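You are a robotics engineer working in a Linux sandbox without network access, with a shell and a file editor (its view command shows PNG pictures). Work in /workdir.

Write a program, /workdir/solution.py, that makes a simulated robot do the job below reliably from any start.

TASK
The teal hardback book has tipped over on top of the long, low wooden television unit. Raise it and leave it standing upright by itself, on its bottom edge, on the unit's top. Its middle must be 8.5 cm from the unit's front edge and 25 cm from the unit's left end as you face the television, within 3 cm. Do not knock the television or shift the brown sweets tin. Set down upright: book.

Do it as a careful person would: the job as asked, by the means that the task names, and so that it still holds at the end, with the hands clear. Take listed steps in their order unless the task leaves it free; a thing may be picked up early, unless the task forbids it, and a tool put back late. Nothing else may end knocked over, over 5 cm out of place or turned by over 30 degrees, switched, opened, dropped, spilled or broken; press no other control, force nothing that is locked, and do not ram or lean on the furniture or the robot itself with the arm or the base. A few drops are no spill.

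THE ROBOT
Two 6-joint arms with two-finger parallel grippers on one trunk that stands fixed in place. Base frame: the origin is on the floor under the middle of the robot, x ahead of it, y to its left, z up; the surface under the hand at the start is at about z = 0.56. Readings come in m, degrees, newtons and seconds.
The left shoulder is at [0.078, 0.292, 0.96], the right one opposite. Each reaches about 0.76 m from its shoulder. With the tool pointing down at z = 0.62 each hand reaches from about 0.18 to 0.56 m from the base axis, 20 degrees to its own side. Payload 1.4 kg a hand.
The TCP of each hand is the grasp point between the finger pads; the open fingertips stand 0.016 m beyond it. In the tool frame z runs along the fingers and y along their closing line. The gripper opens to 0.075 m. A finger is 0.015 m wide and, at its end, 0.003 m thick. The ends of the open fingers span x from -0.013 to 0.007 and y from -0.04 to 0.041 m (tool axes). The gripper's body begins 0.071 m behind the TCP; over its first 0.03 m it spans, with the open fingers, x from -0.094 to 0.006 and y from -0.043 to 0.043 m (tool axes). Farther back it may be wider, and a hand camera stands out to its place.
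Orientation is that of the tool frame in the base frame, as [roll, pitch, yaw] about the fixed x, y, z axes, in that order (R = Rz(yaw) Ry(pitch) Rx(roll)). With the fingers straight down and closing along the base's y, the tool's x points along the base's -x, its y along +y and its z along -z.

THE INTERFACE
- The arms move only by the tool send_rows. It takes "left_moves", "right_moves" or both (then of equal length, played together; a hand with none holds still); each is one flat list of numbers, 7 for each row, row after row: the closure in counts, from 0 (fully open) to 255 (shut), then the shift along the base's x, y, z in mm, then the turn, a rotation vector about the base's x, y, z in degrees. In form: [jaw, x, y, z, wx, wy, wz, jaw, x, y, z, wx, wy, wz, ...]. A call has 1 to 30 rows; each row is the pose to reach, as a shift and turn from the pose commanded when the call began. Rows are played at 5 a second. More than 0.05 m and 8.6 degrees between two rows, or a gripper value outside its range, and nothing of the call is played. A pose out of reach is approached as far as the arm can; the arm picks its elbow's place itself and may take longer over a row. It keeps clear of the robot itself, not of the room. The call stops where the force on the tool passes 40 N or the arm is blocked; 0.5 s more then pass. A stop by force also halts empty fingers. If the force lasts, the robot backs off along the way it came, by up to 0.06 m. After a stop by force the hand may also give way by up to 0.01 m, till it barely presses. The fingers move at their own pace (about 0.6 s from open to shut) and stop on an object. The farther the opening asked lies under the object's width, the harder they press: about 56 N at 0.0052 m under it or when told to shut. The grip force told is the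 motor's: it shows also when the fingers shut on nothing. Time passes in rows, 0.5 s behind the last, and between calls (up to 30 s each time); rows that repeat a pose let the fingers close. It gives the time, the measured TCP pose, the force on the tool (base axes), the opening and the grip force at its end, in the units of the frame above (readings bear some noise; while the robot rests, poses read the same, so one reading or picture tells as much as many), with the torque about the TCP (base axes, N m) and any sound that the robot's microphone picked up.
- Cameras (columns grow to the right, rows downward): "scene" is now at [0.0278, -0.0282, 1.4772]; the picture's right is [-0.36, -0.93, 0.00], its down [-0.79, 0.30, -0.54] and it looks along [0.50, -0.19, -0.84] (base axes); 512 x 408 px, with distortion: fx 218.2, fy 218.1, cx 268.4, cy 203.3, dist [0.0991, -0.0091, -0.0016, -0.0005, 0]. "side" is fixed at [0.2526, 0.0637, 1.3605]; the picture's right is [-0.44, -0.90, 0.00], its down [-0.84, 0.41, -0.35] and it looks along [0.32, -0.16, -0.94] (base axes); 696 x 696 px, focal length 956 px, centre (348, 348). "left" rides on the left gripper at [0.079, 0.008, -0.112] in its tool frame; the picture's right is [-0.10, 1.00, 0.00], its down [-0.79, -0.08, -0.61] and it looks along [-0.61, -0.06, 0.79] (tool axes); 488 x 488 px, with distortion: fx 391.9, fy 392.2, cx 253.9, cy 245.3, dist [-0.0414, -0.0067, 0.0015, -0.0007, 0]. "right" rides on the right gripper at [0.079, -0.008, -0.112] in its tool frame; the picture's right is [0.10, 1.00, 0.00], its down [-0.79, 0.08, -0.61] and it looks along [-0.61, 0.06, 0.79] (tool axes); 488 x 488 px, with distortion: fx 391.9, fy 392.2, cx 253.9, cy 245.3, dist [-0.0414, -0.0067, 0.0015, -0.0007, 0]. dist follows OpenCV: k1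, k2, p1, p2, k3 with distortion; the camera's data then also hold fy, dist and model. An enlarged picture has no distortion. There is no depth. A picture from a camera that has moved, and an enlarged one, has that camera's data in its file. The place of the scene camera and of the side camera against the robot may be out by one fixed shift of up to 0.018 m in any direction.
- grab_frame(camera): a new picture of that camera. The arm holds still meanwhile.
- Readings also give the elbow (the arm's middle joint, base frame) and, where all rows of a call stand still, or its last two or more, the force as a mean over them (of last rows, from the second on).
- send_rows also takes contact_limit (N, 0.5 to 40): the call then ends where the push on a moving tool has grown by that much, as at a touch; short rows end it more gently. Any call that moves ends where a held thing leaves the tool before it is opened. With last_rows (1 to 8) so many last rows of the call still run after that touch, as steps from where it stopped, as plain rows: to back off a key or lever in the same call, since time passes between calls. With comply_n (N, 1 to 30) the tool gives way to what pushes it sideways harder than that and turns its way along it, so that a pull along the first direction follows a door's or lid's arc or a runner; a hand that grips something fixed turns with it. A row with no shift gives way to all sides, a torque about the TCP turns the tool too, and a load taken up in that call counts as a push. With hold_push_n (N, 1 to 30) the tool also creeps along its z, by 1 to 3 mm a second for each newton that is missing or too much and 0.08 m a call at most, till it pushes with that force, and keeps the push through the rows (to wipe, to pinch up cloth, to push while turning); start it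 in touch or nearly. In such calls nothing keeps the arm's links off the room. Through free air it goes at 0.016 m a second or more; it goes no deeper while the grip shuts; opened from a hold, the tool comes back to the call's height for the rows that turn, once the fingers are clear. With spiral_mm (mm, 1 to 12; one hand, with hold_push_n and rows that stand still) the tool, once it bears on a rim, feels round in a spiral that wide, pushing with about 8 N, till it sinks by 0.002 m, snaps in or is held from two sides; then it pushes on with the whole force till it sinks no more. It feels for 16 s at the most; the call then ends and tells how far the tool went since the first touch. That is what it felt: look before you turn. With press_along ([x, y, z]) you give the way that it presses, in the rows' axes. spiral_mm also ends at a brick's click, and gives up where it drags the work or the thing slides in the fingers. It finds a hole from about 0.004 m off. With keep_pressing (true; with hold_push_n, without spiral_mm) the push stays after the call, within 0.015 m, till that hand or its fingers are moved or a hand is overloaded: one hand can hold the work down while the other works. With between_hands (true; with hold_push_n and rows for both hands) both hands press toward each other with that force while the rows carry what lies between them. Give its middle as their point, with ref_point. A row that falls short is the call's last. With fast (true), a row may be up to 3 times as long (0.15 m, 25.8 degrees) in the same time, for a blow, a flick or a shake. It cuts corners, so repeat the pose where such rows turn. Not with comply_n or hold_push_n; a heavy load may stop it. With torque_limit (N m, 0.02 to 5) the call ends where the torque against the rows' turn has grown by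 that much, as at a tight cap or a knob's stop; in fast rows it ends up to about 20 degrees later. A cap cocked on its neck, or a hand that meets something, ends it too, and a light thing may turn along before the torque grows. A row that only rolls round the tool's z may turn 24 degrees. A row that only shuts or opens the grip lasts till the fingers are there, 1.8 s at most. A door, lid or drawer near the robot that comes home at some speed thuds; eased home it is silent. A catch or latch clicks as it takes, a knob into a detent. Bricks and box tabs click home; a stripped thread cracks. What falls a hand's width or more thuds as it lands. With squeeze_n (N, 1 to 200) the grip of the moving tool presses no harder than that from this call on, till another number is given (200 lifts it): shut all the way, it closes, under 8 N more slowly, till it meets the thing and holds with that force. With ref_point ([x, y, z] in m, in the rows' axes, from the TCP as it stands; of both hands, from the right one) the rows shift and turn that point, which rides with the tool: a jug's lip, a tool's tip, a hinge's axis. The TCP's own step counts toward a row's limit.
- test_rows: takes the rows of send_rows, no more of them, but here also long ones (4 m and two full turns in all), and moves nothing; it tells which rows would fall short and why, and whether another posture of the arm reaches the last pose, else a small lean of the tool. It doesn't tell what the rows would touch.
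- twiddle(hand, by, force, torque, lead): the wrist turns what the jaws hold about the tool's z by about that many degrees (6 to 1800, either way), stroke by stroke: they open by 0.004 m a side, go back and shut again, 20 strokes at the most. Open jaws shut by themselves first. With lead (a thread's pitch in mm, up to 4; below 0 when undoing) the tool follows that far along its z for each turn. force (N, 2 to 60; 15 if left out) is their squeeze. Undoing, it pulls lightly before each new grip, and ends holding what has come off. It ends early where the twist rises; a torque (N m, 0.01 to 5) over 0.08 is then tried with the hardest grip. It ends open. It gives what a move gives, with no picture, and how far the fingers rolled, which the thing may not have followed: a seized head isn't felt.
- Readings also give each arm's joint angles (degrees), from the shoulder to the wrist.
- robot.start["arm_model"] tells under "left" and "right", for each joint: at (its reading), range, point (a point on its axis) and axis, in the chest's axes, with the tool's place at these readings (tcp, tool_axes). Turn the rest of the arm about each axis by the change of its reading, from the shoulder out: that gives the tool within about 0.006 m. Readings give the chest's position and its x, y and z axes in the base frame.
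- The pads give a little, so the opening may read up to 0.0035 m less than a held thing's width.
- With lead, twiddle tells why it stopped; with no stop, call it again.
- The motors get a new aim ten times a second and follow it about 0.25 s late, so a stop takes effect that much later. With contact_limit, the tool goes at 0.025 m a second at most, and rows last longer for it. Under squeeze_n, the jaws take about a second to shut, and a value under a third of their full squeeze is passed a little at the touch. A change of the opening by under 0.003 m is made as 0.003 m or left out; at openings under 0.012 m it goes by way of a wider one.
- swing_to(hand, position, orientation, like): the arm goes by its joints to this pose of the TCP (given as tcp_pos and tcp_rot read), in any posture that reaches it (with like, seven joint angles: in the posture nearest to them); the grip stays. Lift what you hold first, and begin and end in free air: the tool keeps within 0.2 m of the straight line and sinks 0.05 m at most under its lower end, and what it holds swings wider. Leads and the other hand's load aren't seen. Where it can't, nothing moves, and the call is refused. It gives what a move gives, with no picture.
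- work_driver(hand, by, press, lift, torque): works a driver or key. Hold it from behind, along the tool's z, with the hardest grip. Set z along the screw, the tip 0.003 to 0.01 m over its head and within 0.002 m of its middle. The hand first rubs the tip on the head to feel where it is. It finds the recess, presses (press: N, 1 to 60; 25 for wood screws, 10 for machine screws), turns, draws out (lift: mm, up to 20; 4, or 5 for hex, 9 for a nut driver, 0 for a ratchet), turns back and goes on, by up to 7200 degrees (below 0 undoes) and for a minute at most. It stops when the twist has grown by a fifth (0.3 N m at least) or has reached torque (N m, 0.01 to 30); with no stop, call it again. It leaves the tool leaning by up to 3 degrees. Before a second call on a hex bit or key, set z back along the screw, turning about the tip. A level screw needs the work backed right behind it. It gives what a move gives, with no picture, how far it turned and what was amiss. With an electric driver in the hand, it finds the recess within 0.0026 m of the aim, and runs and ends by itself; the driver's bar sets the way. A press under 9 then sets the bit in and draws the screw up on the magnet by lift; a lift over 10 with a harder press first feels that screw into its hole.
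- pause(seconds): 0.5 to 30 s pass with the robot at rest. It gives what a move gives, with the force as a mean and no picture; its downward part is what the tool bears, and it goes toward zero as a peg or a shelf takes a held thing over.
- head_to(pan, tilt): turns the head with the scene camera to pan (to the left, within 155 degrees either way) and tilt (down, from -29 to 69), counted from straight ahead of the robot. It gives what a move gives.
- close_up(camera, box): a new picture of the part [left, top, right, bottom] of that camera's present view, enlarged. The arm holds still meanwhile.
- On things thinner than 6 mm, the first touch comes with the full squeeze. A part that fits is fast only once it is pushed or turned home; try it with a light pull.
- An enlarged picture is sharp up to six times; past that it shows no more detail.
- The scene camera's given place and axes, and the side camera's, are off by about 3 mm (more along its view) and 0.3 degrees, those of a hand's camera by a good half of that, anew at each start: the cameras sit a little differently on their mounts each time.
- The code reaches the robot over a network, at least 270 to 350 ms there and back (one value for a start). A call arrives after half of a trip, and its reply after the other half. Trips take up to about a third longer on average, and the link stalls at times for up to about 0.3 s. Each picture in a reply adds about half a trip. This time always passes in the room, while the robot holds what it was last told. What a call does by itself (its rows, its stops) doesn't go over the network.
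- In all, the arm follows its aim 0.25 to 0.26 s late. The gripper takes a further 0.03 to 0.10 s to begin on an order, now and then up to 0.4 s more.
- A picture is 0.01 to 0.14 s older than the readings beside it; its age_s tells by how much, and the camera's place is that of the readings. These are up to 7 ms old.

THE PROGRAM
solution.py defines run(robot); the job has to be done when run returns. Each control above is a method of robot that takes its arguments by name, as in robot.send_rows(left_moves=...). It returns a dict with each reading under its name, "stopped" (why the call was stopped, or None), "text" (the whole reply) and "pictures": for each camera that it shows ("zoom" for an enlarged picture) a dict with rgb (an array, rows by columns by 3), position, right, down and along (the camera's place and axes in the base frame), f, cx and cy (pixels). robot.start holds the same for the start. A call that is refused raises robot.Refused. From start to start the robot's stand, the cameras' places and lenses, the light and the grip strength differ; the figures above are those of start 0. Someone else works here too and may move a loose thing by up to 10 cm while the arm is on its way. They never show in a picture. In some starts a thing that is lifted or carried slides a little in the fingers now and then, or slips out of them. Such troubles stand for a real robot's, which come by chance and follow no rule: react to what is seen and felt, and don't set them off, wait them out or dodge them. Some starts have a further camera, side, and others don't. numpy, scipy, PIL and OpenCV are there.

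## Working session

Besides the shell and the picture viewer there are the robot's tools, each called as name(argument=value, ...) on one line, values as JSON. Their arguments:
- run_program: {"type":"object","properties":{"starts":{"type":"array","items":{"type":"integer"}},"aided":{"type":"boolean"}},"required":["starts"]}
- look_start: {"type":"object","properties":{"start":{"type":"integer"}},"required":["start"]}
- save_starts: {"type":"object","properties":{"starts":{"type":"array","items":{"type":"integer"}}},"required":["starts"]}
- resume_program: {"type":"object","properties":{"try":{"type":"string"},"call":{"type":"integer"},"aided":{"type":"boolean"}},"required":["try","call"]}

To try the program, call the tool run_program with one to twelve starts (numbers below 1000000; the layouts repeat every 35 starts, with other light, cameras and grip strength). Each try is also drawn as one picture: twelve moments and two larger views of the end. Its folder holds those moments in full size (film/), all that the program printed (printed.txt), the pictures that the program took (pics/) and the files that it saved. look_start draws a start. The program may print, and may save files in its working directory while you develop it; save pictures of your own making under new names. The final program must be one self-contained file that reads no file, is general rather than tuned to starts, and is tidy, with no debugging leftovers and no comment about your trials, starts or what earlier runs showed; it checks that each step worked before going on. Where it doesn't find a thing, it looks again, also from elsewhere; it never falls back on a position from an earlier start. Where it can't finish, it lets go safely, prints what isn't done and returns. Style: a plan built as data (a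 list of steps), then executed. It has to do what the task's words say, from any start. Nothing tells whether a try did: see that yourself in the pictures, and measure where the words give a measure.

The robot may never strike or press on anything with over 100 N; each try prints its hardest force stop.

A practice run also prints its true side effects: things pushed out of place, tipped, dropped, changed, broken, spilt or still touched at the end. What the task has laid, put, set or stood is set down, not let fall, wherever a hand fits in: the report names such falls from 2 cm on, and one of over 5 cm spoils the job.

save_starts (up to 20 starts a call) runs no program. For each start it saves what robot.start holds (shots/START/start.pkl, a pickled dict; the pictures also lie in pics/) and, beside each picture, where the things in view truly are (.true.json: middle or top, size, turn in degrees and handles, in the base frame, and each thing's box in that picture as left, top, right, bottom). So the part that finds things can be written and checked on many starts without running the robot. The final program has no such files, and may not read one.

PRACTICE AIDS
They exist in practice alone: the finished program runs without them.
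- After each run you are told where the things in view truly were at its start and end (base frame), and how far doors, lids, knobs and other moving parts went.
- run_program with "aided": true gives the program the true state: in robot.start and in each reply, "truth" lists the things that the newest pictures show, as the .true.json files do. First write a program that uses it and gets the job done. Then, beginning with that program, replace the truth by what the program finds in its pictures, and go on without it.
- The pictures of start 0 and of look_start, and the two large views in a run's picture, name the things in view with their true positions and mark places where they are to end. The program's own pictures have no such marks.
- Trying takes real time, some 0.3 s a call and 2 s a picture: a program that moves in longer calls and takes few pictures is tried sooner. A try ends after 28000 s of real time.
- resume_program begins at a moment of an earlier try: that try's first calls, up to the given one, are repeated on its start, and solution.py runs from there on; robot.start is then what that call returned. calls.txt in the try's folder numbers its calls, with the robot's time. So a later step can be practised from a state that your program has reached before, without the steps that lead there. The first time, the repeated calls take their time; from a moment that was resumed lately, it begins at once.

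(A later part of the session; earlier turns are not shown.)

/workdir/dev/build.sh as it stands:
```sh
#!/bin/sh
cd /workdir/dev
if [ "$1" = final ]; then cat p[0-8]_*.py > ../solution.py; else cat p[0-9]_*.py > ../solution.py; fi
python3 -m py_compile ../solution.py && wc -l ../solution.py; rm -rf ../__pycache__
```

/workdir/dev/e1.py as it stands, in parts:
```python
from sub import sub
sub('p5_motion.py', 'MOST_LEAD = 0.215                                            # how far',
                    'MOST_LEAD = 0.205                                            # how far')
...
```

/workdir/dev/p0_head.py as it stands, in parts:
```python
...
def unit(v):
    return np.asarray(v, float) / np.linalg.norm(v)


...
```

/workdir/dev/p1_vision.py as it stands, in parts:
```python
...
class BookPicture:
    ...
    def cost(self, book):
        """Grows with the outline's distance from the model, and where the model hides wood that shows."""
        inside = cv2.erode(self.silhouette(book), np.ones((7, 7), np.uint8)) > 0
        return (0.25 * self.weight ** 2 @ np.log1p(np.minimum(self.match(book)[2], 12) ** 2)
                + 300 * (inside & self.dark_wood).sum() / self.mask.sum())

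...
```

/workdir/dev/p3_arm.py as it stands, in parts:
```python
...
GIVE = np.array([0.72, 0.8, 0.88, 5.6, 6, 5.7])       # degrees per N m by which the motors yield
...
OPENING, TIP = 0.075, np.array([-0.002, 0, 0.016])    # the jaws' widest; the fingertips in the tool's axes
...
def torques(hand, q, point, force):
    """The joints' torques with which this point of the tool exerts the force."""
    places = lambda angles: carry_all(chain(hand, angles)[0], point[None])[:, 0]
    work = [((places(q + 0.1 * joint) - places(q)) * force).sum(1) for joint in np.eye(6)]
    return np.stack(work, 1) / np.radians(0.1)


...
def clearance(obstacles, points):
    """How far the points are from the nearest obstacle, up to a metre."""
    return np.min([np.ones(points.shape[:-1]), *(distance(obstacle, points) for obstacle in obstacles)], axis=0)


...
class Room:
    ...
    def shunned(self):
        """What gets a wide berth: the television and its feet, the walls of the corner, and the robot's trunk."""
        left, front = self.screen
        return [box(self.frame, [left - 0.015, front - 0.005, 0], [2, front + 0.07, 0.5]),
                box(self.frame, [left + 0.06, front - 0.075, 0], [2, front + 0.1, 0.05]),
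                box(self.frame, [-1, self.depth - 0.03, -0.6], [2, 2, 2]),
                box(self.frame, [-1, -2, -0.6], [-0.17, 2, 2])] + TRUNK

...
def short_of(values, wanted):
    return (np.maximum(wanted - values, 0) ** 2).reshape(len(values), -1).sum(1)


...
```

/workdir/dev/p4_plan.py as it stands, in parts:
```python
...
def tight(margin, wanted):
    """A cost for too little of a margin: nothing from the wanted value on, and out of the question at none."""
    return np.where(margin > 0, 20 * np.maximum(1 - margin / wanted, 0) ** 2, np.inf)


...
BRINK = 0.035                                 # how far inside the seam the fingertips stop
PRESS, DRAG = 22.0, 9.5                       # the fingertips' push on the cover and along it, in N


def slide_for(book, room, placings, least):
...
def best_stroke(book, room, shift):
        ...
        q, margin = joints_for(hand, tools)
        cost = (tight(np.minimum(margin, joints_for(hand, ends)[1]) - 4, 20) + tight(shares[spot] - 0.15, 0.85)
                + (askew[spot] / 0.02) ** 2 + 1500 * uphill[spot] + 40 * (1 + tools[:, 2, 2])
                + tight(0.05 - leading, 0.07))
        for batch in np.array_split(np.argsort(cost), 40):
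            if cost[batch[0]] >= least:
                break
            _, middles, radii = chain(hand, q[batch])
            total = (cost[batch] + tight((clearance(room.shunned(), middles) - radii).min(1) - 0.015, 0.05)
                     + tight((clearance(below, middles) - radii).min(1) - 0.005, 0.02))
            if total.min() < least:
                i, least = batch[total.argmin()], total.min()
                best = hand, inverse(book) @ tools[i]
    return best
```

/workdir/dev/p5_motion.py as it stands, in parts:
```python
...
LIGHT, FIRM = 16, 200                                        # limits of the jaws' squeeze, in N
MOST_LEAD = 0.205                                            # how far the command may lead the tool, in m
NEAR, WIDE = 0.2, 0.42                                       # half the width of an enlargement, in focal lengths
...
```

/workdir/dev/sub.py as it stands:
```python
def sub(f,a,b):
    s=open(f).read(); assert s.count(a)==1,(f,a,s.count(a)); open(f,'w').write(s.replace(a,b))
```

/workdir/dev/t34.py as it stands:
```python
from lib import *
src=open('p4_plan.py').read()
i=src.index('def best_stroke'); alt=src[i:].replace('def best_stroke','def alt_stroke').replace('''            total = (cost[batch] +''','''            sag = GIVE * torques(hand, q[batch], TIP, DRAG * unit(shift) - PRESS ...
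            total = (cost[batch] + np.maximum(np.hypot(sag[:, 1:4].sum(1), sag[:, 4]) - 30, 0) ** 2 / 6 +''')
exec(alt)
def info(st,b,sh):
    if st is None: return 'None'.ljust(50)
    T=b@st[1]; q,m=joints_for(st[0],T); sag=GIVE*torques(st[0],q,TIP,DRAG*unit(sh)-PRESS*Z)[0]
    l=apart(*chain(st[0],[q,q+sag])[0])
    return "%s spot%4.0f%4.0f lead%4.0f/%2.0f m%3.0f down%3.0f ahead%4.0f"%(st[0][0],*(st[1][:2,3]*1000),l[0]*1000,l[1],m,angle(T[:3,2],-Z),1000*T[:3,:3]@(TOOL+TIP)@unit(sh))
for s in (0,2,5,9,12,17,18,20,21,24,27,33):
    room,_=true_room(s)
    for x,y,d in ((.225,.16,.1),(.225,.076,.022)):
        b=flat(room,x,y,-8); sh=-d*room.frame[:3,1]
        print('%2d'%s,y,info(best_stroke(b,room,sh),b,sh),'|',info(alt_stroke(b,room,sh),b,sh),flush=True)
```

```bash
cd /workdir/dev && sed -i 's/- 30, 0) \*\* 2 \/ 6/- 35, 0) ** 2 \/ 6/' t34.py && python3 t34.py
```

```text
 0 0.16 r spot  29   0 lead 197/31 m 22 down 15 ahead -71 | r spot  29   0 lead 197/31 m 22 down 15 ahead -71
 0 0.076 r spot   4 -22 lead 192/29 m 22 down 15 ahead -49 | r spot   4 -22 lead 192/29 m 22 down 15 ahead -49
 2 0.16 r spot   7  18 lead 245/37 m 17 down 25 ahead -56 | r spot   7  18 lead 245/37 m 17 down 25 ahead -56
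 2 0.076 r spot   6  -5 lead 223/33 m 20 down 25 ahead -16 | r spot   6  -5 lead 223/33 m 20 down 25 ahead -16
 5 0.16 r spot   7  19 lead 258/39 m 16 down 25 ahead -59 | r spot  34  25 lead 236/36 m 22 down 35 ahead -67
 5 0.076 r spot   5   6 lead 231/35 m 22 down 25 ahead -13 | r spot   5   6 lead 231/35 m 22 down 25 ahead -13
 9 0.16 l spot  22  27 lead 289/47 m 19 down 25 ahead -67 | r spot  32  17 lead 247/37 m 19 down 25 ahead -46
 9 0.076 l spot  -3   5 lead 246/41 m 27 down 15 ahead -37 | l spot   2   4 lead 233/38 m 21 down 15 ahead -45
12 0.16 r spot  31  21 lead 233/36 m 21 down 25 ahead -88 | r spot  31  21 lead 233/36 m 21 down 25 ahead -88
12 0.076 r spot   7 -22 lead 238/36 m 24 down 25 ahead -53 | r spot   7  -2 lead 233/36 m 24 down 25 ahead -53
17 0.16 r spot   1  -1 lead 147/25 m 29 down  5 ahead -51 | r spot   1  -1 lead 147/25 m 29 down  5 ahead -51
17 0.076 r spot   2 -20 lead 116/20 m 50 down  5 ahead -39 | r spot   2 -20 lead 116/20 m 50 down  5 ahead -39
18 0.16 r spot   7  19 lead 255/39 m 19 down 25 ahead -61 | r spot  34   6 lead 239/37 m 23 down 35 ahead -68
18 0.076 r spot   5 -14 lead 234/36 m 23 down 25 ahead -16 | r spot   5 -14 lead 234/36 m 23 down 25 ahead -16
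20 0.16 r spot   1  -1 lead 148/26 m 25 down  5 ahead -52 | r spot   1  -1 lead 148/26 m 25 down  5 ahead -52
20 0.076 r spot   2 -21 lead 116/20 m 51 down  5 ahead -39 | r spot   2 -21 lead 116/20 m 51 down  5 ahead -39
21 0.16 r spot  32  18 lead 244/37 m 22 down 25 ahead -54 | r spot  34  26 lead 236/36 m 19 down 35 ahead -45
21 0.076 r spot  31   5 lead 219/33 m 25 down 25 ahead  -9 | r spot  31   5 lead 219/33 m 25 down 25 ahead  -9
24 0.16 l spot   2   1 lead 185/31 m 47 down  5 ahead -12 | l spot   2   1 lead 185/31 m 47 down  5 ahead -12
24 0.076 l spot   2 -19 lead 170/30 m 40 down  5 ahead -22 | l spot   2 -19 lead 170/30 m 40 down  5 ahead -22
27 0.16 l spot  30  44 lead 306/49 m 17 down 25 ahead -88 | r spot  61  42 lead 249/37 m 15 down 35 ahead -22
27 0.076 l spot   7   4 lead 283/46 m 26 down 25 ahead -68 | r spot  33   6 lead 262/40 m 20 down 35 ahead -18
33 0.16 r spot  35  23 lead 248/38 m 19 down 35 ahead -30 | r spot  35  23 lead 248/38 m 19 down 35 ahead -30
33 0.076 r spot  31   6 lead 225/34 m 23 down 25 ahead -10 | r spot  31   6 lead 225/34 m 23 down 25 ahead -10
```

```bash
cd /workdir/dev && cat > e3.py <<'EOF'
from sub import sub
sub('p4_plan.py', '''            total = (cost[batch] + tight((clearance(room.shunned(), middles) - radii).min(1) - 0.015, 0.05)
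                     + tight((clearance(below, middles) - radii).min(1) - 0.005, 0.02))
''', '''            sag = GIVE * torques(hand, q[batch], TIP, DRAG * unit(shift) - PRESS * Z)
            total = (cost[batch] + tight((clearance(room.shunned(), middles) - radii).min(1) - 0.015, 0.05)
                     + tight((clearance(below, middles) - radii).min(1) - 0.005, 0.02)
                     + short_of(-np.hypot(sag[:, 1:4].sum(1), sag[:, 4]), -MOST_SAG) / 6)
''')
sub('p4_plan.py', '''PRESS, DRAG = 22.0, 9.5                       # the fingertips' push on the cover and along it, in N
''', '''PRESS, DRAG = 22.0, 9.5                       # the fingertips' push on the cover and along it, in N
MOST_SAG = 35                                 # degrees by which that push should turn the soft arm's hand at most
''')
sub('p5_motion.py', 'MOST_LEAD = 0.205                                            # how far',
                    'MOST_LEAD = 0.21                                             # how far')
EOF
python3 e3.py && ./build.sh
```

```text
1554 ../solution.py
```

resume_program(try="035_start1007", call=45, aided=true)

```text
start 1007: the program ran to its end; ended at 361 s after 77 calls; force stops 0; side effects: none; picture: runs/045_start1007/film.png
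truly, at the start (base frame, m): book middle [0.641, 0.091, 0.6], turned 48.0 degrees; television middle [0.332, -0.42, 0.8], turned -132.0 degrees; sweets tin middle [0.73, 0.124, 0.577], turned 138.0 degrees; television cord middle [0.639, -0.301, 0.592]; television plug middle [0.782, -0.219, 0.78], turned -132.0 degrees
truly, at the end (base frame, m): book middle [0.572, 0.039, 0.677], turned 168.0 degrees; television rack top top [0.637, 0.113, 0.56], turned -132.0 degrees
truly, parts that move: toy cupboard right door turns from 0 (shut) to 100 (open) degrees: 0 at the start, 0 to 0 on the way, 0 at the end; toy cupboard left door turns from 0 (shut) to 100 (open) degrees: 0 at the start, 0 to 0 on the way, 0 at the end
The book stands upright, 0.0 cm from its place.
```

```bash
cd /workdir/dev && python3 t32.py | tail -2; echo "1007 0.572 0.039 0.677" | python3 chk.py; cat chk.py; cat res.py
```

```text
043 1007 z0.576 q[78.9 65.  10. ] pre126 STOP14 (tip21)
045 1007 z0.576 q[82.5 61.7 -3.2] pre168 [F17 lead231/37 tip15 R21] b0 [F17 lead216/35 tip30 R19] b27
1007 stand 27 err mm [-1. -1.] 2 middle above top 117
"""true end error from 'start x y z' tuples"""
import sys,numpy as np,kin
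for line in sys.stdin:
    if not line.strip(): continue
    s,*p=line.replace(',',' ').split(); O,U=kin.unit_frame(int(s)%35)
    e=(np.array(p,float)-O)@U-[.25,.085,0]
    print(s,'stand',int(s)%35,'err mm',np.round(e[:2]*1000),'%.0f'%(1000*np.linalg.norm(e[:2])),'middle above top %.0f'%(1000*(float(p[2])-.56)))
"""true end error from the last TRUE entry of each trace"""
import sys,glob,re,numpy as np,kin
for pat in sys.argv[1:]:
  for d in sorted(glob.glob(f'/workdir/runs/{pat}*'),key=lambda d:(d.split('_')[0],int(d.split('start')[1]))):
    s=int(d.split('start')[1]); t=open(d+'/trace.txt').read()
    m=re.findall(r'TRUE \[(.*?)\] yaw\S+ tilt(\S+)',t)
    O,U=kin.unit_frame(s%35)
    e=((np.array(m[-1][0].split(','),float)-O)@U)[:2]-[.25,.085] if m else np.zeros(2)
    print(s,s%35,'err',np.round(e*1000),'%.0f'%(1000*np.linalg.norm(e)),'tilt',m and m[-1][1],'|',' / '.join(x[:110] for x in re.findall(r'PRINT (.*)',t)),'|',re.findall(r'grasp (\w).*lean(\S+) cost(\S+)',t)[-1:])
```

run_program(starts=[2340,180,175,203,308,133,108,1007], aided=true)

```text
start 2340: the program ran to its end; ended at 154 s after 53 calls; force stops 0; side effects: none; picture: runs/046_start2340/film.png
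truly, at the start (base frame, m): book middle [0.5, -0.404, 0.6], turned 5.0 degrees; television plug middle [0.392, -0.728, 0.78], turned -175.0 degrees; television middle [-0.074, -0.568, 0.8], turned -175.0 degrees; television cord middle [0.231, -0.69, 0.592]
truly, at the end (base frame, m): book middle [0.413, -0.392, 0.677], turned 115.0 degrees
truly, parts that move: toy cupboard left door turns from 0 (shut) to 100 (open) degrees: 0 at the start, 0 to 0 on the way, 0 at the end; toy cupboard right door turns from 0 (shut) to 100 (open) degrees: 0 at the start, 0 to 0 on the way, 0 at the end
The book stands upright, 0.2 cm from its place.

start 180: the program ran to its end; ended at 134 s after 50 calls; force stops 0; side effects: none; picture: runs/046_start180/film.png
truly, at the start (base frame, m): book middle [0.643, -0.033, 0.6], turned 43.0 degrees; television middle [0.289, -0.513, 0.8], turned -137.0 degrees; sweets tin middle [0.735, -0.008, 0.577], turned 133.0 degrees
truly, at the end (base frame, m): book middle [0.559, -0.076, 0.677], turned 172.0 degrees
truly, parts that move: toy cupboard left door turns from 0 (shut) to 100 (open) degrees: 0 at the start, 0 to 0 on the way, 0 at the end; toy cupboard right door turns from 0 (shut) to 100 (open) degrees: 0 at the start, 0 to 0 on the way, 0 at the end
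The book stands upright, 1.0 cm from its place.

start 175: the program ran to its end; ended at 134 s after 50 calls; force stops 0; side effects: none; picture: runs/046_start175/film.png
truly, at the start (base frame, m): book middle [0.597, -0.013, 0.6], turned 39.0 degrees; television middle [0.217, -0.473, 0.8], turned -140.0 degrees; television cord middle [0.537, -0.401, 0.592]; television plug middle [0.691, -0.341, 0.78], turned -140.0 degrees; sweets tin middle [0.69, 0.006, 0.577], turned 130.0 degrees
truly, at the end (base frame, m): book middle [0.513, -0.049, 0.677], turned 170.0 degrees; television rack top top [0.597, 0.009, 0.56], turned -140.0 degrees
truly, parts that move: toy cupboard left door turns from 0 (shut) to 100 (open) degrees: 0 at the start, 0 to 0 on the way, 0 at the end; toy cupboard right door turns from 0 (shut) to 100 (open) degrees: 0 at the start, 0 to 0 on the way, 0 at the end
The book stands upright, 0.9 cm from its place.

start 203: the program ran to its end; ended at 146 s after 52 calls; force stops 0; side effects: none; picture: runs/046_start203/film.png
truly, at the start (base frame, m): book middle [0.627, -0.08, 0.6], turned 39.0 degrees; television middle [0.247, -0.54, 0.8], turned -140.0 degrees; television cord middle [0.568, -0.467, 0.592]; television plug middle [0.722, -0.407, 0.78], turned -140.0 degrees
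truly, at the end (base frame, m): book middle [0.542, -0.118, 0.677], turned 170.0 degrees; television rack top top [0.627, -0.057, 0.56], turned -140.0 degrees
truly, parts that move: toy cupboard left door turns from 0 (shut) to 100 (open) degrees: 0 at the start, 0 to 0 on the way, 0 at the end; toy cupboard right door turns from 0 (shut) to 100 (open) degrees: 0 at the start, 0 to 0 on the way, 0 at the end
The book stands upright, 0.9 cm from its place.

start 308: the program ran to its end; ended at 163 s after 60 calls; force stops 0; side effects: none; picture: runs/046_start308/film.png
truly, at the start (base frame, m): book middle [0.627, -0.08, 0.6], turned 39.0 degrees; television middle [0.247, -0.54, 0.8], turned -140.0 degrees; television plug middle [0.722, -0.407, 0.78], turned -140.0 degrees
truly, at the end (base frame, m): book middle [0.546, -0.119, 0.677], turned -170.0 degrees; television rack top top [0.627, -0.057, 0.56], turned -140.0 degrees
truly, parts that move: toy cupboard left door turns from 0 (shut) to 100 (open) degrees: 0 at the start, 0 to 0 on the way, 0 at the end; toy cupboard right door turns from 0 (shut) to 100 (open) degrees: 0 at the start, 0 to 0 on the way, 0 at the end
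The book stands upright, 0.5 cm from its place.

start 133: the program ran to its end; ended at 406 s after 150 calls; force stops 0; side effects: none; picture: runs/046_start133/film.png
truly, at the start (base frame, m): book middle [0.627, -0.08, 0.6], turned 39.0 degrees; television middle [0.247, -0.54, 0.8], turned -140.0 degrees; television cord middle [0.568, -0.467, 0.592]; television plug middle [0.722, -0.407, 0.78], turned -140.0 degrees; sweets tin middle [0.721, -0.061, 0.577], turned 130.0 degrees
truly, at the end (base frame, m): book middle [0.541, -0.114, 0.677], turned 171.0 degrees
truly, parts that move: toy cupboard left door turns from 0 (shut) to 100 (open) degrees: 0 at the start, 0 to 0 on the way, 0 at the end; toy cupboard right door turns from 0 (shut) to 100 (open) degrees: 0 at the start, 0 to 0 on the way, 0 at the end
Could not carry the book over its place: the left arm was stopped in row 8 (left hand): the held thing left the tool; the commanded pose is now the measured one.
Could not carry the book over its place: the left arm was stopped in row 9 (left hand): the held thing left the tool; the commanded pose is now the measured one.
The book stands upright, 1.1 cm from its place.

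start 108: the program ran to its end; ended at 156 s after 59 calls; force stops 0; side effects: none; picture: runs/046_start108/film.png
truly, at the start (base frame, m): book middle [0.439, -0.394, 0.6], turned 0.0 degrees; television plug middle [0.302, -0.706, 0.78], turned 180.0 degrees; sweets tin middle [0.523, -0.439, 0.577], turned 90.0 degrees; television cord middle [0.145, -0.654, 0.592]; television middle [-0.148, -0.506, 0.8], turned 180.0 degrees
truly, at the end (base frame, m): book middle [0.351, -0.375, 0.677], turned 111.0 degrees
truly, parts that move: toy cupboard left door turns from 0 (shut) to 100 (open) degrees: 0 at the start, 0 to 0 on the way, 0 at the end; toy cupboard right door turns from 0 (shut) to 100 (open) degrees: 0 at the start, 0 to 0 on the way, 0 at the end
The book stands upright, 0.3 cm from its place.

start 1007: the program ran to its end; ended at 129 s after 48 calls; force stops 0; side effects: none; picture: runs/046_start1007/film.png
truly, at the start (base frame, m): book middle [0.641, 0.091, 0.6], turned 48.0 degrees; television middle [0.332, -0.42, 0.8], turned -132.0 degrees; sweets tin middle [0.73, 0.124, 0.577], turned 138.0 degrees; television cord middle [0.639, -0.301, 0.592]; television plug middle [0.782, -0.219, 0.78], turned -132.0 degrees
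truly, at the end (base frame, m): book middle [0.574, 0.041, 0.677], turned 179.0 degrees
truly, parts that move: toy cupboard left door turns from 0 (shut) to 100 (open) degrees: 0 at the start, 0 to 0 on the way, 0 at the end; toy cupboard right door turns from 0 (shut) to 100 (open) degrees: 0 at the start, 0 to 0 on the way, 0 at the end
The book stands upright, 0.3 cm from its place.
```

```bash
cd /workdir/dev && python3 res.py 046; cut -c1-250 ../runs/046_start133/trace.txt | sed -n 1,60p
```

```text
108 3 err [ 2. -4.] 4 tilt 0 | The book stands upright, 0.3 cm from its place. | [('r', '0', '21.5')]
133 28 err [  2. -12.] 12 tilt 0 | Could not carry the book over its place: the left arm was stopped in row 8 (left hand): the held thing left th / Could not carry the book over its place: the left arm was stopped in row 9 (left hand): the held thing left th / The book stands upright, 1.1 cm from its place. | [('l', '16', '61.8')]
175 0 err [ 2. -9.] 10 tilt 0 | The book stands upright, 0.9 cm from its place. | [('l', '4', '9.4')]
180 5 err [  5. -10.] 11 tilt 0 | The book stands upright, 1.0 cm from its place. | [('l', '16', '27.3')]
203 28 err [ 4. -9.] 9 tilt 0 | The book stands upright, 0.9 cm from its place. | [('l', '12', '28.3')]
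308 28 err [ 1. -5.] 5 tilt 0 | The book stands upright, 0.5 cm from its place. | [('l', '4', '29.4')]
1007 27 err [-4. -1.] 4 tilt 0 | The book stands upright, 0.3 cm from its place. | [('l', '4', '11.1')]
2340 30 err [-1. -4.] 4 tilt 0 | The book stands upright, 0.2 cm from its place. | [('r', '0', '20.5')]
* fold the arms out of the view (call 0)
     #2 l q[ 24.  -14.9  65.6 -10.6  89.9  24.2] e[ 0.   0.1  0.6 -0.6 -0.1  0.2] mm[ 2.7 -1.7 -2. ] deg0.2 w75.0 F[0. 0. 0.] R[-1  0 -6]
     #4 r q[ 23.7 -14.4  64.7  -9.8  89.9  24.5] e[-0.3  0.6 -0.3  0.2 -0.1  0.5] mm[ 5.   1.3 -1.6] deg0.6 w75.0 F[0. 0. 0.] R[-1  0 -5]
* find the book and the furniture (call 4)
   #10 measure c[165.4 112.7  40.6] up[-18.3  -0.2 -71.7] yaw-0 low-0.0 sup[0.98, 1.0] TRUE [0.627, -0.08, 0.6] yaw39.0 tilt90 z[0.56, 0.641]
   room [693.7 101.6 551.8] depth 0.424 tv [393.6 197.9] tin [ 34.  106.5 142.  191.5]
* look at the book from close by (call 10)
   first choice cost47.0 lean4
     #12 l q[   8.6   80.2   88.2  -42.3   23.9 -114.7] e[ 0.1 -0.3  0.5 -0.4  0.3  0.3] mm[-0.3  0.1  1.1] deg0.3 w75.0 F[0. 0. 0.] R[-2 -1  4]
   #13 check_unmoved c[165.4 112.7  40.6] up[-18.3  -0.2 -71.7] yaw-0 low-0.0 sup[0.99, 1.0] TRUE [0.627, -0.08, 0.6] yaw39.0 tilt90 z[0.56, 0.641] tin [0.721, -0.061, 0.577]
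   #14 sight shift[-14.6  16.3  19.1] twist[0.3 5.  1.4] sup[0.37, 0.96]
     #16 l q[ 10.3  78.3  98.5 -61.4  38.3  51.8] e[-0.2 -0.   0.4  0.4  0.1 -0.4] mm[-1.7  1.9 -2.4] deg0.6 w75.0 F[0. 0. 0.] R[ 1  1 -5]
   #17 check_unmoved c[165.4 112.7  40.6] up[-18.3  -0.2 -71.7] yaw-0 low-0.0 sup[0.98, 1.0] TRUE [0.627, -0.08, 0.6] yaw39.0 tilt90 z[0.56, 0.641] tin [0.721, -0.061, 0.577]
   #18 sight shift[-19.8  11.3  15.8] twist[-0.8  4.   2.8] sup[0.77, 0.95]
   grasp left at[-48.  106.2   0. ] slant18 way1 skew[-10.  -0.  -0.] depth27 yaw40 lean16 cost27.8
* bring the hand to the book (call 18)
     #19 l q[  7.8  92.1  75.6 -52.5  34.   46.2] e[ 0.   0.1 -0.4 -0.2  0.1  0.1] mm[ 1.9 -0.5  0.9] deg0.4 w75.0 F[0. 0. 0.] R[-6  1  6]
   #20 sight shift[-15.2  13.3  14. ] twist[-1.1  4.2  2.8] sup[0.66, 0.54]
     #21 l q[  8.3  93.7  70.4 -48.7  34.3  45.8] e[-0.1 -0.2 -0.1  0.  -0.3 -0.1] mm[1.5 0.8 2.6] deg0.4 w75.0 F[0. 0. 0.] R[-4  2  3]
     #22 l q[  8.4  93.9  70.4 -48.7  34.7  46.3] e[-0.  -0.  -0.1  0.   0.1  0.4] mm[0.9 0.3 0.7] deg0.3 w75.0 F[0. 0. 0.] R[0 0 1]
* put the fingers round the book (call 22)
   #23 check_unmoved c[165.4 112.7  40.6] up[-18.3  -0.2 -71.7] yaw-0 low-0.0 sup[0.97, 1.0] TRUE [0.627, -0.08, 0.6] yaw39.0 tilt90 z[0.56, 0.641] tin [0.721, -0.061, 0.577]
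     #24 l q[ 12.4 103.2  47.8 -37.5  38.4  49. ] e[-0.   0.1  0.  -0.   0.2  0.3] mm[ 0.1  0.6 -0.7] deg0.4 w75.0 F[0. 0. 0.] R[-6  3  5]
* take hold of the book (call 24)
     #25 l q[ 12.5 103.9  47.1 -36.   38.8  49.2] e[ 0.1  0.8 -0.7  1.5  0.6  0.5] mm[-2.4  0.6 -7.5] deg2.0 w37.8 F[0. 0. 0.] R[-1  2  2]
     #26 l q[ 13.5  94.8  59.7 -40.3  38.5  49.9] e[-0.   1.  -0.3 -0.2 -0.1  0.8] mm[-3.7  0.8 -7.3] deg1.2 w32.2 F[0.  0.  3.5] R[  6  -2 -10]
     #27 l q[ 13.5  94.8  59.7 -40.3  38.5  49.9] e[-0.   1.  -0.3 -0.2 -0.1  0.8] mm[-3.7  0.8 -7.3] deg1.2 w32.0 F[0.  0.  3.5] R[ 2 -1 -7]
* lift the book (call 27)
   #28 watch c[172.3 117.6  58.7] up[-20.    8.2 -68.3] yaw-0 low-0.2 sup[0.97, 1.0] TRUE [0.624, -0.088, 0.621] yaw65.0 tilt81 z[0.56, 0.681] tin [0.721, -0.061, 0.577] held [-42.4 109.3  -0.1] [-0.1  2.3  4.5]
     #29 l q[ 13.5  89.8  65.7 -39.6  38.9  49.6] e[ 0.   1.2 -0.4  1.   0.4 -0.3] mm[ -4.    1.6 -12. ] deg1.6 w31.9 F[0. 0. 7.] R[  6  -2 -14]
     #30 l q[ 13.5  88.9  66.6 -40.3  38.9  50. ] e[0.  0.3 0.5 0.3 0.4 0.1] mm[-3.1  1.3 -6.1] deg1.2 w31.9 F[0. 0. 7.] R[  0   0 -11]
   #31 watch c[169.2 118.4  80.4] up[-20.5   9.5 -67.3] yaw-0 low18.3 sup[0.96, 1.0] TRUE [0.626, -0.087, 0.644] yaw69.0 tilt80 z[0.58, 0.708] tin [0.721, -0.061, 0.577] held [-38.4 113.2   1.8] [0.6 2.4 3.6]
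* carry the book over its place (call 31)
   !! call 32 send_rows stopped in row 8 (left hand): the held thing left the tool; the commanded pose is now the measured one | time: 95.8 left_tcp_pos: [0.6029, -0.0357, 0.8099] left_tcp_rot: [-102.0, 19.6, -160.7] left_contact_force: [0.5, 0.2, 0.
     #32 l q[ 18.4  74.2  66.9 -34.5  43.   57.6] e[0. 0. 0. 0. 0. 0.] mm[0. 0. 0.] deg0.0 w0.0 F[0. 0. 0.] R[0 0 0]
   grasp left at[-48.  106.2   0. ] slant18 way1 skew[-10.  -0.  -0.] depth27 yaw40 lean16 cost27.8
PRINT Could not carry the book over its place: the left arm was stopped in row 8 (left hand): the held thing left the tool; the commanded pose is now the measured one.
     #33 l q[ 18.4  74.2  66.9 -34.5  43.   57.6] e[0. 0. 0. 0. 0. 0.] mm[0. 0. 0.] deg0.0 w74.7 F[0. 0. 0.] R[0 0 0]
     #34 l q[ 18.4  74.2  66.9 -34.5  43.   57.6] e[-0. -0.  0.  0.  0. -0.] mm[ 0. -0. -0.] deg0.0 w74.7 F[0. 0. 0.] R[0 0 0]
     #35 l q[ 14.   66.   82.6 -39.6  39.   55.3] e[ 0.1  0.2  0.2  0.5  0.3 -0.2] mm[-1.4 -0.3 -4.4] deg0.7 w74.7 F[0. 0. 0.] R[ 5 -2 -3]
     #37 l q[ 23.8 -15.3  64.7  -9.6  89.7  24.1] e[-0.2 -0.3 -0.3  0.4 -0.3  0.1] mm[-3.7  1.7  1.8] deg0.3 w74.7 F[0. 0. 0.] R[-1  0 -5]
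     #38 l q[ 23.9 -15.3  64.7  -9.6  89.7  24. ] e[-0.1 -0.3 -0.3  0.4 -0.3  0. ] mm[-3.9  1.3  1.8] deg0.3 w74.7 F[0. 0. 0.] R[ 0  0 -2]
* find the book and the furniture (call 38)
   #44 measure c[166.4 150.3  40.9] up[-18.6  -0.1 -71.4] yaw-3 low-0.0 sup[0.98, 1.0] TRUE [0.652, -0.109, 0.6] yaw37.0 tilt90 z[0.56, 0.64]
   room [678.5 114.9 565.7] depth 0.424 tv [393.6 197.9] tin [ 32.  106.5 140.  191.5]
* put the fingertips on the cover (call 44)
     #46 r q[ 19.3  59.3  77.4  28.3  87.6 -99.9] e[ 0.1 -0.   0.6 -0.8  0.4  0.5] mm[-0.6 -0.8 -1.6] deg0.6 w75.0 F[0. 0. 0.] R[-2  0  3]
   #47 check_unmoved c[166.4 150.3  40.9] up[-18.6  -0.1 -71.4] yaw-3 low-0.0 sup[0.84, 1.0] TRUE [0.652, -0.109, 0.6] yaw37.0 tilt90 z[0.56, 0.64] tin [0.72, -0.057, 0.577]
   #48 sight shift[-7.1  7.7 12. ] twist[ 0.1 -0.4  3.4] sup[0.79, 1.0]
     #49 r q[  19.3   59.6   77.3   28.9   87.6 -100.3] e[ 0.1  0.3  0.5 -0.2  0.4  0.1] mm[-3.2 -1.7 -4.4] deg0.7 w0.0 F[0. 0. 0.] R[-3  0  1]
     #50 r q[ 23.6  78.5  57.9  28.5  89.5 -92.3] e[-0.1 -0.1  0.2 -0.7  0.4  0.5] mm[ 1.8 -1.   0.4] deg0.8 w0.0 F[0. 0. 0.] R[-4 -2  2]
   #51 check_unmoved c[166.4 150.3  40.9] up[-18.6  -0.1 -71.4] yaw-3 low-0.0 sup[0.84, 1.0] TRUE [0.652, -0.109, 0.6] yaw37.0 tilt90 z[0.56, 0.64] tin [0.72, -0.057, 0.577]
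     #52 r q[ 23.7  83.7  53.6  28.2  89.3 -92.6] e[ 0.  -0.4 -0.2  0.6  0.2  0.2] mm[0.7 0.2 3.7] deg0.2 w0.0 F[0. 0. 0.] R[-10  -4   7]
   stroke right [ 49.2  38.5 -32. ] z [-25.5   4.2 -96.6] shift [  0.  -54.3   0. ]
* draw the book over the front edge (call 52)
     #53 r q[ 23.8  83.5  53.1  28.6  89.5 -92.4] e[ 0.1 -0.2 -0.5  0.4  0.2  0.2] mm[2.4 1.5 4.2] deg0.4 w0.0 F[-0.   0.  -3.3] R[1 1 6]
     #54 r q[ 23.9  83.   52.3  29.1  89.5 -92.2] e[ 0.1 -0.4 -0.8  0.5  0.   0.2] mm[5.  3.3 7.6] deg0.8 w0.0 F[-0.   0.  -8.8] R[-4 -2 13]
     #55 r q[ 24.1  82.6  51.2  29.9  89.5 -91.9] e[ 0.2 -0.5 -1.1  0.8  0.   0.3] mm[4.8 4.3 8.7] deg0.7 w0.0 F[ -0.    0.  -17.6] R[-1  0 24]
     #56 r q[ 29.1  79.4  58.1  26.4  90.7 -86.6] e[ 0.1 -0.4  0.7 -0.1 -0.2  0.6] mm[-2.5  0.6  0.4] deg0.6 w0.0 F[ -6.    7.3 -22. ] R[10 -6 25]
   #57 find_again c[170.2 117.8  37.8] up[-16.   -0.5 -74. ] yaw-4 low-0.6 sup[0.82, 1.0] TRUE [0.626, -0.087, 0.598] yaw35.0 tilt90 z[0.56, 0.637] tin [0.72, -0.056, 0.578]
```

View /workdir/runs/046_start133/film.png

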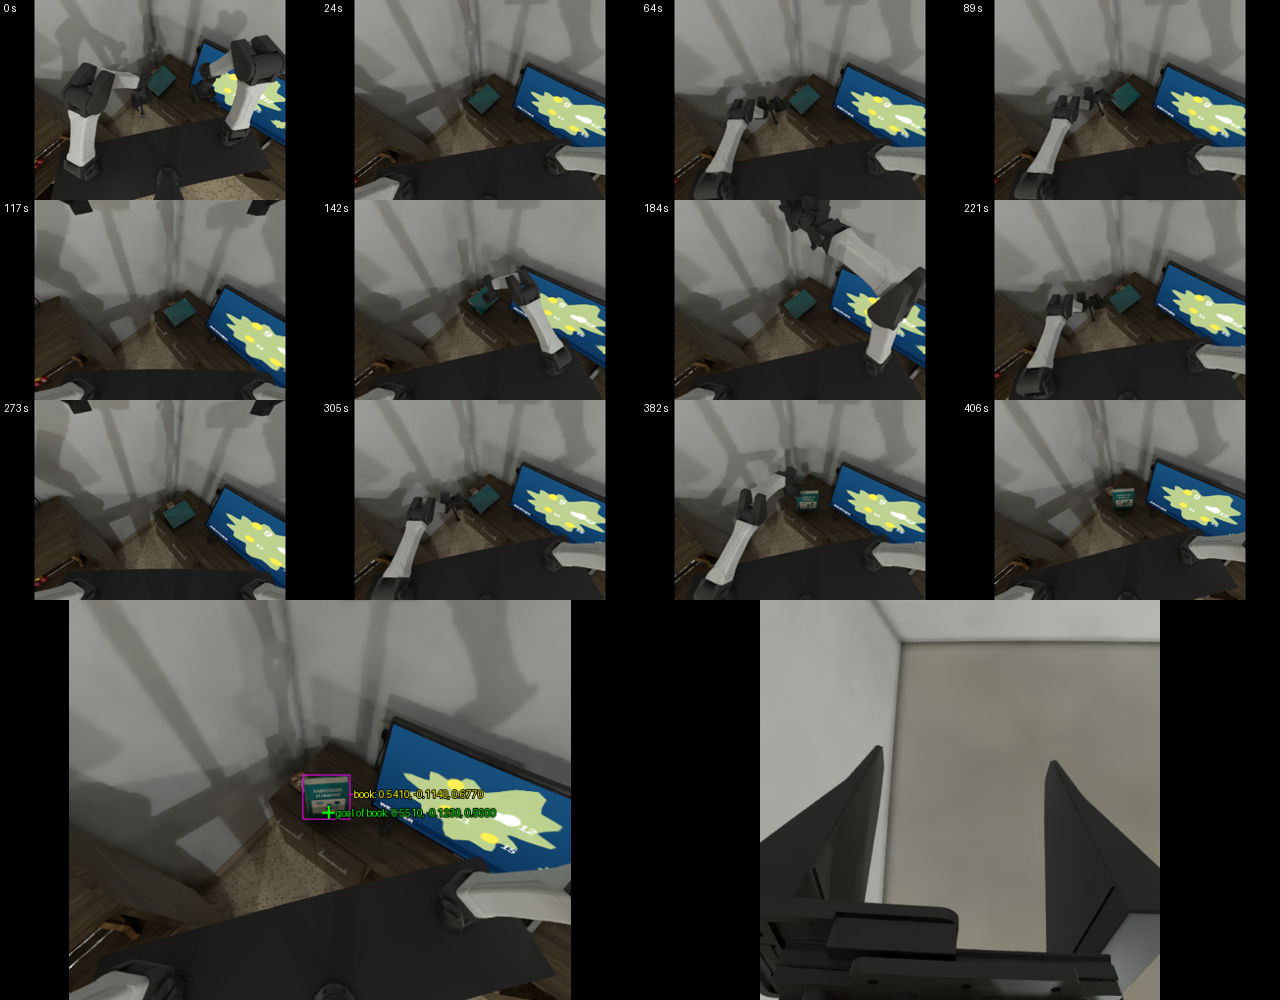

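```bash
cd /workdir/dev && grep -h "grasp\|watch\|sight\|!!\|measure" ../runs/046_start133/trace.txt | sed 's/TRUE.*held/held/; s/TRUE.*//' | cut -c1-200; echo; grep -h "grasp\|watch\|sight\|!!\|measure" ../runs/028_start133/trace.txt | sed 's/TRUE.*held/held/; s/TRUE.*//' | cut -c1-200; ls -d ../runs/*_start133
```

```text
   #10 measure c[165.4 112.7  40.6] up[-18.3  -0.2 -71.7] yaw-0 low-0.0 sup[0.98, 1.0] 
   #14 sight shift[-14.6  16.3  19.1] twist[0.3 5.  1.4] sup[0.37, 0.96]
   #18 sight shift[-19.8  11.3  15.8] twist[-0.8  4.   2.8] sup[0.77, 0.95]
   grasp left at[-48.  106.2   0. ] slant18 way1 skew[-10.  -0.  -0.] depth27 yaw40 lean16 cost27.8
   #20 sight shift[-15.2  13.3  14. ] twist[-1.1  4.2  2.8] sup[0.66, 0.54]
   #28 watch c[172.3 117.6  58.7] up[-20.    8.2 -68.3] yaw-0 low-0.2 sup[0.97, 1.0] held [-42.4 109.3  -0.1] [-0.1  2.3  4.5]
   #31 watch c[169.2 118.4  80.4] up[-20.5   9.5 -67.3] yaw-0 low18.3 sup[0.96, 1.0] held [-38.4 113.2   1.8] [0.6 2.4 3.6]
   !! call 32 send_rows stopped in row 8 (left hand): the held thing left the tool; the commanded pose is now the measured one | time: 95.8 left_tcp_pos: [0.6029, -0.0357, 0.8099] left_tcp_rot: [-102.
   grasp left at[-48.  106.2   0. ] slant18 way1 skew[-10.  -0.  -0.] depth27 yaw40 lean16 cost27.8
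PRINT Could not carry the book over its place: the left arm was stopped in row 8 (left hand): the held thing left the tool; the commanded pose is now the measured one.
   #44 measure c[166.4 150.3  40.9] up[-18.6  -0.1 -71.4] yaw-3 low-0.0 sup[0.98, 1.0] 
   #48 sight shift[-7.1  7.7 12. ] twist[ 0.1 -0.4  3.4] sup[0.79, 1.0]
   #73 measure c[174.1  94.3  39.7] up[-17.1   0.4 -72.9] yaw-6 low-0.0 sup[0.92, 1.0] 
   #77 sight shift[-14.1  14.9  10.7] twist[0.9 3.5 2.9] sup[0.81, 0.99]
   grasp left at[-48.  106.2   0. ] slant18 way1 skew[-15.  -0.   5.] depth27 yaw40 lean16 cost31.3
   #79 sight shift[-11.5  14.3   9.3] twist[0.8 3.8 2.8] sup[0.54, 0.57]
   #86 watch c[186.  103.8  68.2] up[-24.4  11.3 -62.8] yaw-7 low-2.1 sup[0.95, 1.0] held [-40.2 113.1  -9.2] [0.6 1.4 4.1]
   #89 watch c[180.8 107.   93.8] up[-24.9  12.  -62. ] yaw-7 low21.5 sup[0.95, 1.0] held [-35.9 116.7  -6.9] [0.9 1.5 3.8]
   !! call 90 send_rows stopped in row 9 (left hand): the held thing left the tool; the commanded pose is now the measured one | time: 252.3 left_tcp_pos: [0.5876, -0.0357, 0.8262] left_tcp_rot: [-106
   grasp left at[-48.  106.2   0. ] slant18 way1 skew[-15.  -0.   5.] depth27 yaw40 lean16 cost31.3
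PRINT Could not carry the book over its place: the left arm was stopped in row 9 (left hand): the held thing left the tool; the commanded pose is now the measured one.
   #102 measure c[183.8 123.1  42.4] up[-14.2  -3.5 -75.3] yaw-6 low-0.0 sup[0.96, 1.0] 
   #106 sight shift[-13.2   1.4  20.5] twist[-4.   2.6  1.2] sup[0.87, 0.98]
   grasp left at[-48.  106.7   0. ] slant12 way1 skew[-25.   0.   5.] depth27 yaw40 lean16 cost61.8
   #108 sight shift[-11.5   6.1  19.5] twist[-4.   2.3  2.2] sup[0.76, 0.86]
   #116 watch c[189.  138.1  85.1] up[-22.3  20.4 -59. ] yaw-9 low0.1 sup[0.97, 1.0] held [-44.2 118.    9.9] [-0.3  2.1  4. ]
   #119 watch c[182.6 139.9  99.2] up[-22.5  22.2 -57.5] yaw-9 low10.8 sup[0.97, 1.0] held [-37.6 123.1   9.2] [0.9 2.4 3.3]
   #121 watch c[182.5 139.5 115.5] up[-22.8  22.  -57.4] yaw-9 low27.0 sup[0.98, 1.0] held [-36.8 121.6  10.2] [0.9 2.4 3.4]
   grasp left at[-48.  106.7   0. ] slant12 way1 skew[-25.   0.   5.] depth27 yaw40 lean16 cost61.8
   #124 watch c[280.1  68.5 146.1] up[ -2.6  73.3 -16.5] yaw40 low25.4 sup[0.94, 1.0] held [-49.  113.3  15.3] [-0.   3.9  2.9]
   #126 watch c[277.5  61.4 140.4] up[ -0.2  74.3 -15.7] yaw40 low22.6 sup[0.96, 1.0] held [-48.3 111.8  14.4] [-0.   3.8  2.8]
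   #129 watch c[277.4  51.2 118.2] up[  0.7  75.6 -14.3] yaw40 low-0.7 sup[0.78, 1.0] held [-41.7 110.4   5.2] [1.  3.5 2.9]
   #134 watch c[271.9  63.1 118.3] up[  0.7  76.1 -13.9] yaw40 low-0.6 sup[0.85, 1.0] held [-41.1 110.7   4.7] [1.1 3.4 2.9]
   #150 measure c[253.   84.1 117.9] up[ 0.2 89.5  0.4] yaw41 low0.0 sup[0.95, 1.0] 

   #10 measure c[165.1 112.3  40.9] up[-18.4  -0.2 -71.6] yaw-0 low0.0 sup[0.99, 1.0] 
   #14 sight shift[-17.4  15.   18.5] twist[-0.   5.   0.8] sup[0.38, 0.96]
   #16 sight shift[-18.3  14.4  18. ] twist[0.1 5.  0.6] sup[0.38, 0.48]
   grasp left at[-60.  104.9   0. ] slant30 way-1 skew[ -0.   0. -15.] depth25 yaw90 lean4 cost44.7
   #23 watch c[165.5 118.6  51.4] up[ -9.7   4.1 -79.4] yaw-3 low13.8 sup[0.93, 1.0] held [-56.3 111.    4.2] [-1.2  2.4  2.1]
   #26 watch c[160.  120.4  66.7] up[ -8.    6.7 -79.5] yaw-0 low26.1 sup[0.96, 1.0] held [-54.5 112.3   5.9] [-2.2 -0.1  3.9]
   !! call 27 send_rows stopped in row 8 (left hand): the held thing left the tool; the commanded pose is now the measured one | time: 79.1 left_tcp_pos: [0.6582, -0.0073, 0.7932] left_tcp_rot: [91.2,
   grasp left at[-60.  104.9   0. ] slant30 way-1 skew[ -0.   0. -15.] depth25 yaw80 lean0 cost44.7
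PRINT Could not carry the book over its place: the left arm was stopped in row 8 (left hand): the held thing left the tool; the commanded pose is now the measured one.
   #39 measure c[170.4 164.2  40.8] up[-17.7  -0.6 -72.3] yaw1 low0.0 sup[0.99, 1.0] 
   #43 sight shift[-7.9  5.1 10.9] twist[-0.7 -0.   3.1] sup[0.81, 1.0]
   #66 measure c[182.   97.1  38.7] up[-16.3   0.5 -73.7] yaw-4 low0.0 sup[0.97, 1.0] 
   #70 sight shift[-16.2  15.2  11.5] twist[0.2 3.6 2.9] sup[0.82, 0.98]
   #72 sight shift[-12.8  14.2   9.5] twist[0.  3.9 2.8] sup[0.58, 0.57]
   grasp left at[-48.  106.7   0. ] slant12 way1 skew[-10.   0.   0.] depth27 yaw30 lean24 cost33.5
   #80 watch c[190.3  98.3  62.4] up[-16.4   9.5 -70.9] yaw-4 low5.3 sup[0.96, 1.0] held [-44.  105.7   5.2] [0.7 2.2 4.1]
   #83 watch c[186.1 100.8  78.9] up[-16.9  11.2 -69.5] yaw-3 low17.8 sup[0.94, 1.0] held [-41.2 108.7  10.5] [1.6 2.3 3.6]
   grasp left at[-48.  106.7   0. ] slant12 way1 skew[-10.   0.   0.] depth27 yaw40 lean12 cost33.5
   #86 watch c[263.6  69.1 127.9] up[ -2.   77.1 -12.8] yaw40 low7.1 sup[0.95, 1.0] held [-41.  116.7  11.9] [0.3 3.9 3.1]
   #88 watch c[270.3  67.7 138.3] up[ -1.  78. -12.] yaw40 low18.6 sup[0.95, 1.0] held [-42.1 115.8  10. ] [0.3 3.9 3. ]
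   #90 watch c[271.8  69.  140.1] up[ -0.4  78.3 -11.7] yaw40 low21.3 sup[0.95, 1.0] held [-43.  115.1   9.7] [0.3 3.8 2.9]
   #93 watch c[273.3  53.5 117.6] up[-0.1 80.2 -9.8] yaw40 low-1.0 sup[0.9, 1.0] held [-37.5 115.7   1.2] [1.4 3.8 2.9]
   #98 watch c[263.2  72.5 117.9] up[-0.2 80.5 -9.5] yaw41 low-0.9 sup[0.9, 1.0] held [-36.7 115.9   1.5] [1.3 3.6 3.3]
   #130 measure c[185.6  89.7  36. ] up[-13.4  -1.  -76.6] yaw-6 low0.0 sup[0.94, 1.0] 
   #134 sight shift[-21.1   9.6  17.3] twist[-2.3  4.4  2.1] sup[0.78, 0.98]
   #136 sight shift[-18.4  11.2  17.1] twist[-2.5  4.3  2.5] sup[0.7, 0.79]
   grasp left at[-48.  106.9   0. ] slant6 way1 skew[-15.   0.   0.] depth27 yaw30 lean24 cost40.5
   #143 watch c[192.7  98.4  62. ] up[-14.4  14.1 -69.7] yaw-6 low-1.4 sup[0.94, 1.0] held [-43.1 110.7   1.6] [0.8 3.  4.1]
   #146 watch c[191.1  98.8  91.5] up[-14.1  14.6 -69.5] yaw-6 low27.5 sup[0.96, 1.0] held [-40.6 111.2   7.7] [0.9 3.3 3.9]
   grasp left at[-48.  106.9   0. ] slant6 way1 skew[-15.   0.   0.] depth27 yaw30 lean20 cost40.5
   #149 watch c[277.   39.  140.2] up[ -2.1  70.1 -19.8] yaw30 low21.4 sup[0.94, 1.0] held [-41.3 101.4   5.3] [0.1 4.8 2.9]
   #151 watch c[276.4  53.7 148.7] up[ -0.2  69.4 -20.6] yaw30 low32.9 sup[0.89, 1.0] held [-43.3 100.6   4.9] [0.1 4.5 2.8]
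   #153 watch c[276.2  51.3 143.5] up[ -0.2  69.8 -20.2] yaw30 low27.5 sup[0.89, 1.0] held [-43.5  99.3   5.6] [0.  4.7 2.7]
   #156 watch c[276.8  47.2 116.5] up[ -0.3  70.  -20. ] yaw30 low0.2 sup[0.79, 1.0] held [-42.1 104.3  -4.5] [0.9 5.1 2.8]
   #171 measure c[259.3  80.8 118. ] up[ 0.3 89.5  0.4] yaw30 low-0.0 sup[1.0, 1.0] 
../runs/028_start133
../runs/046_start133
```

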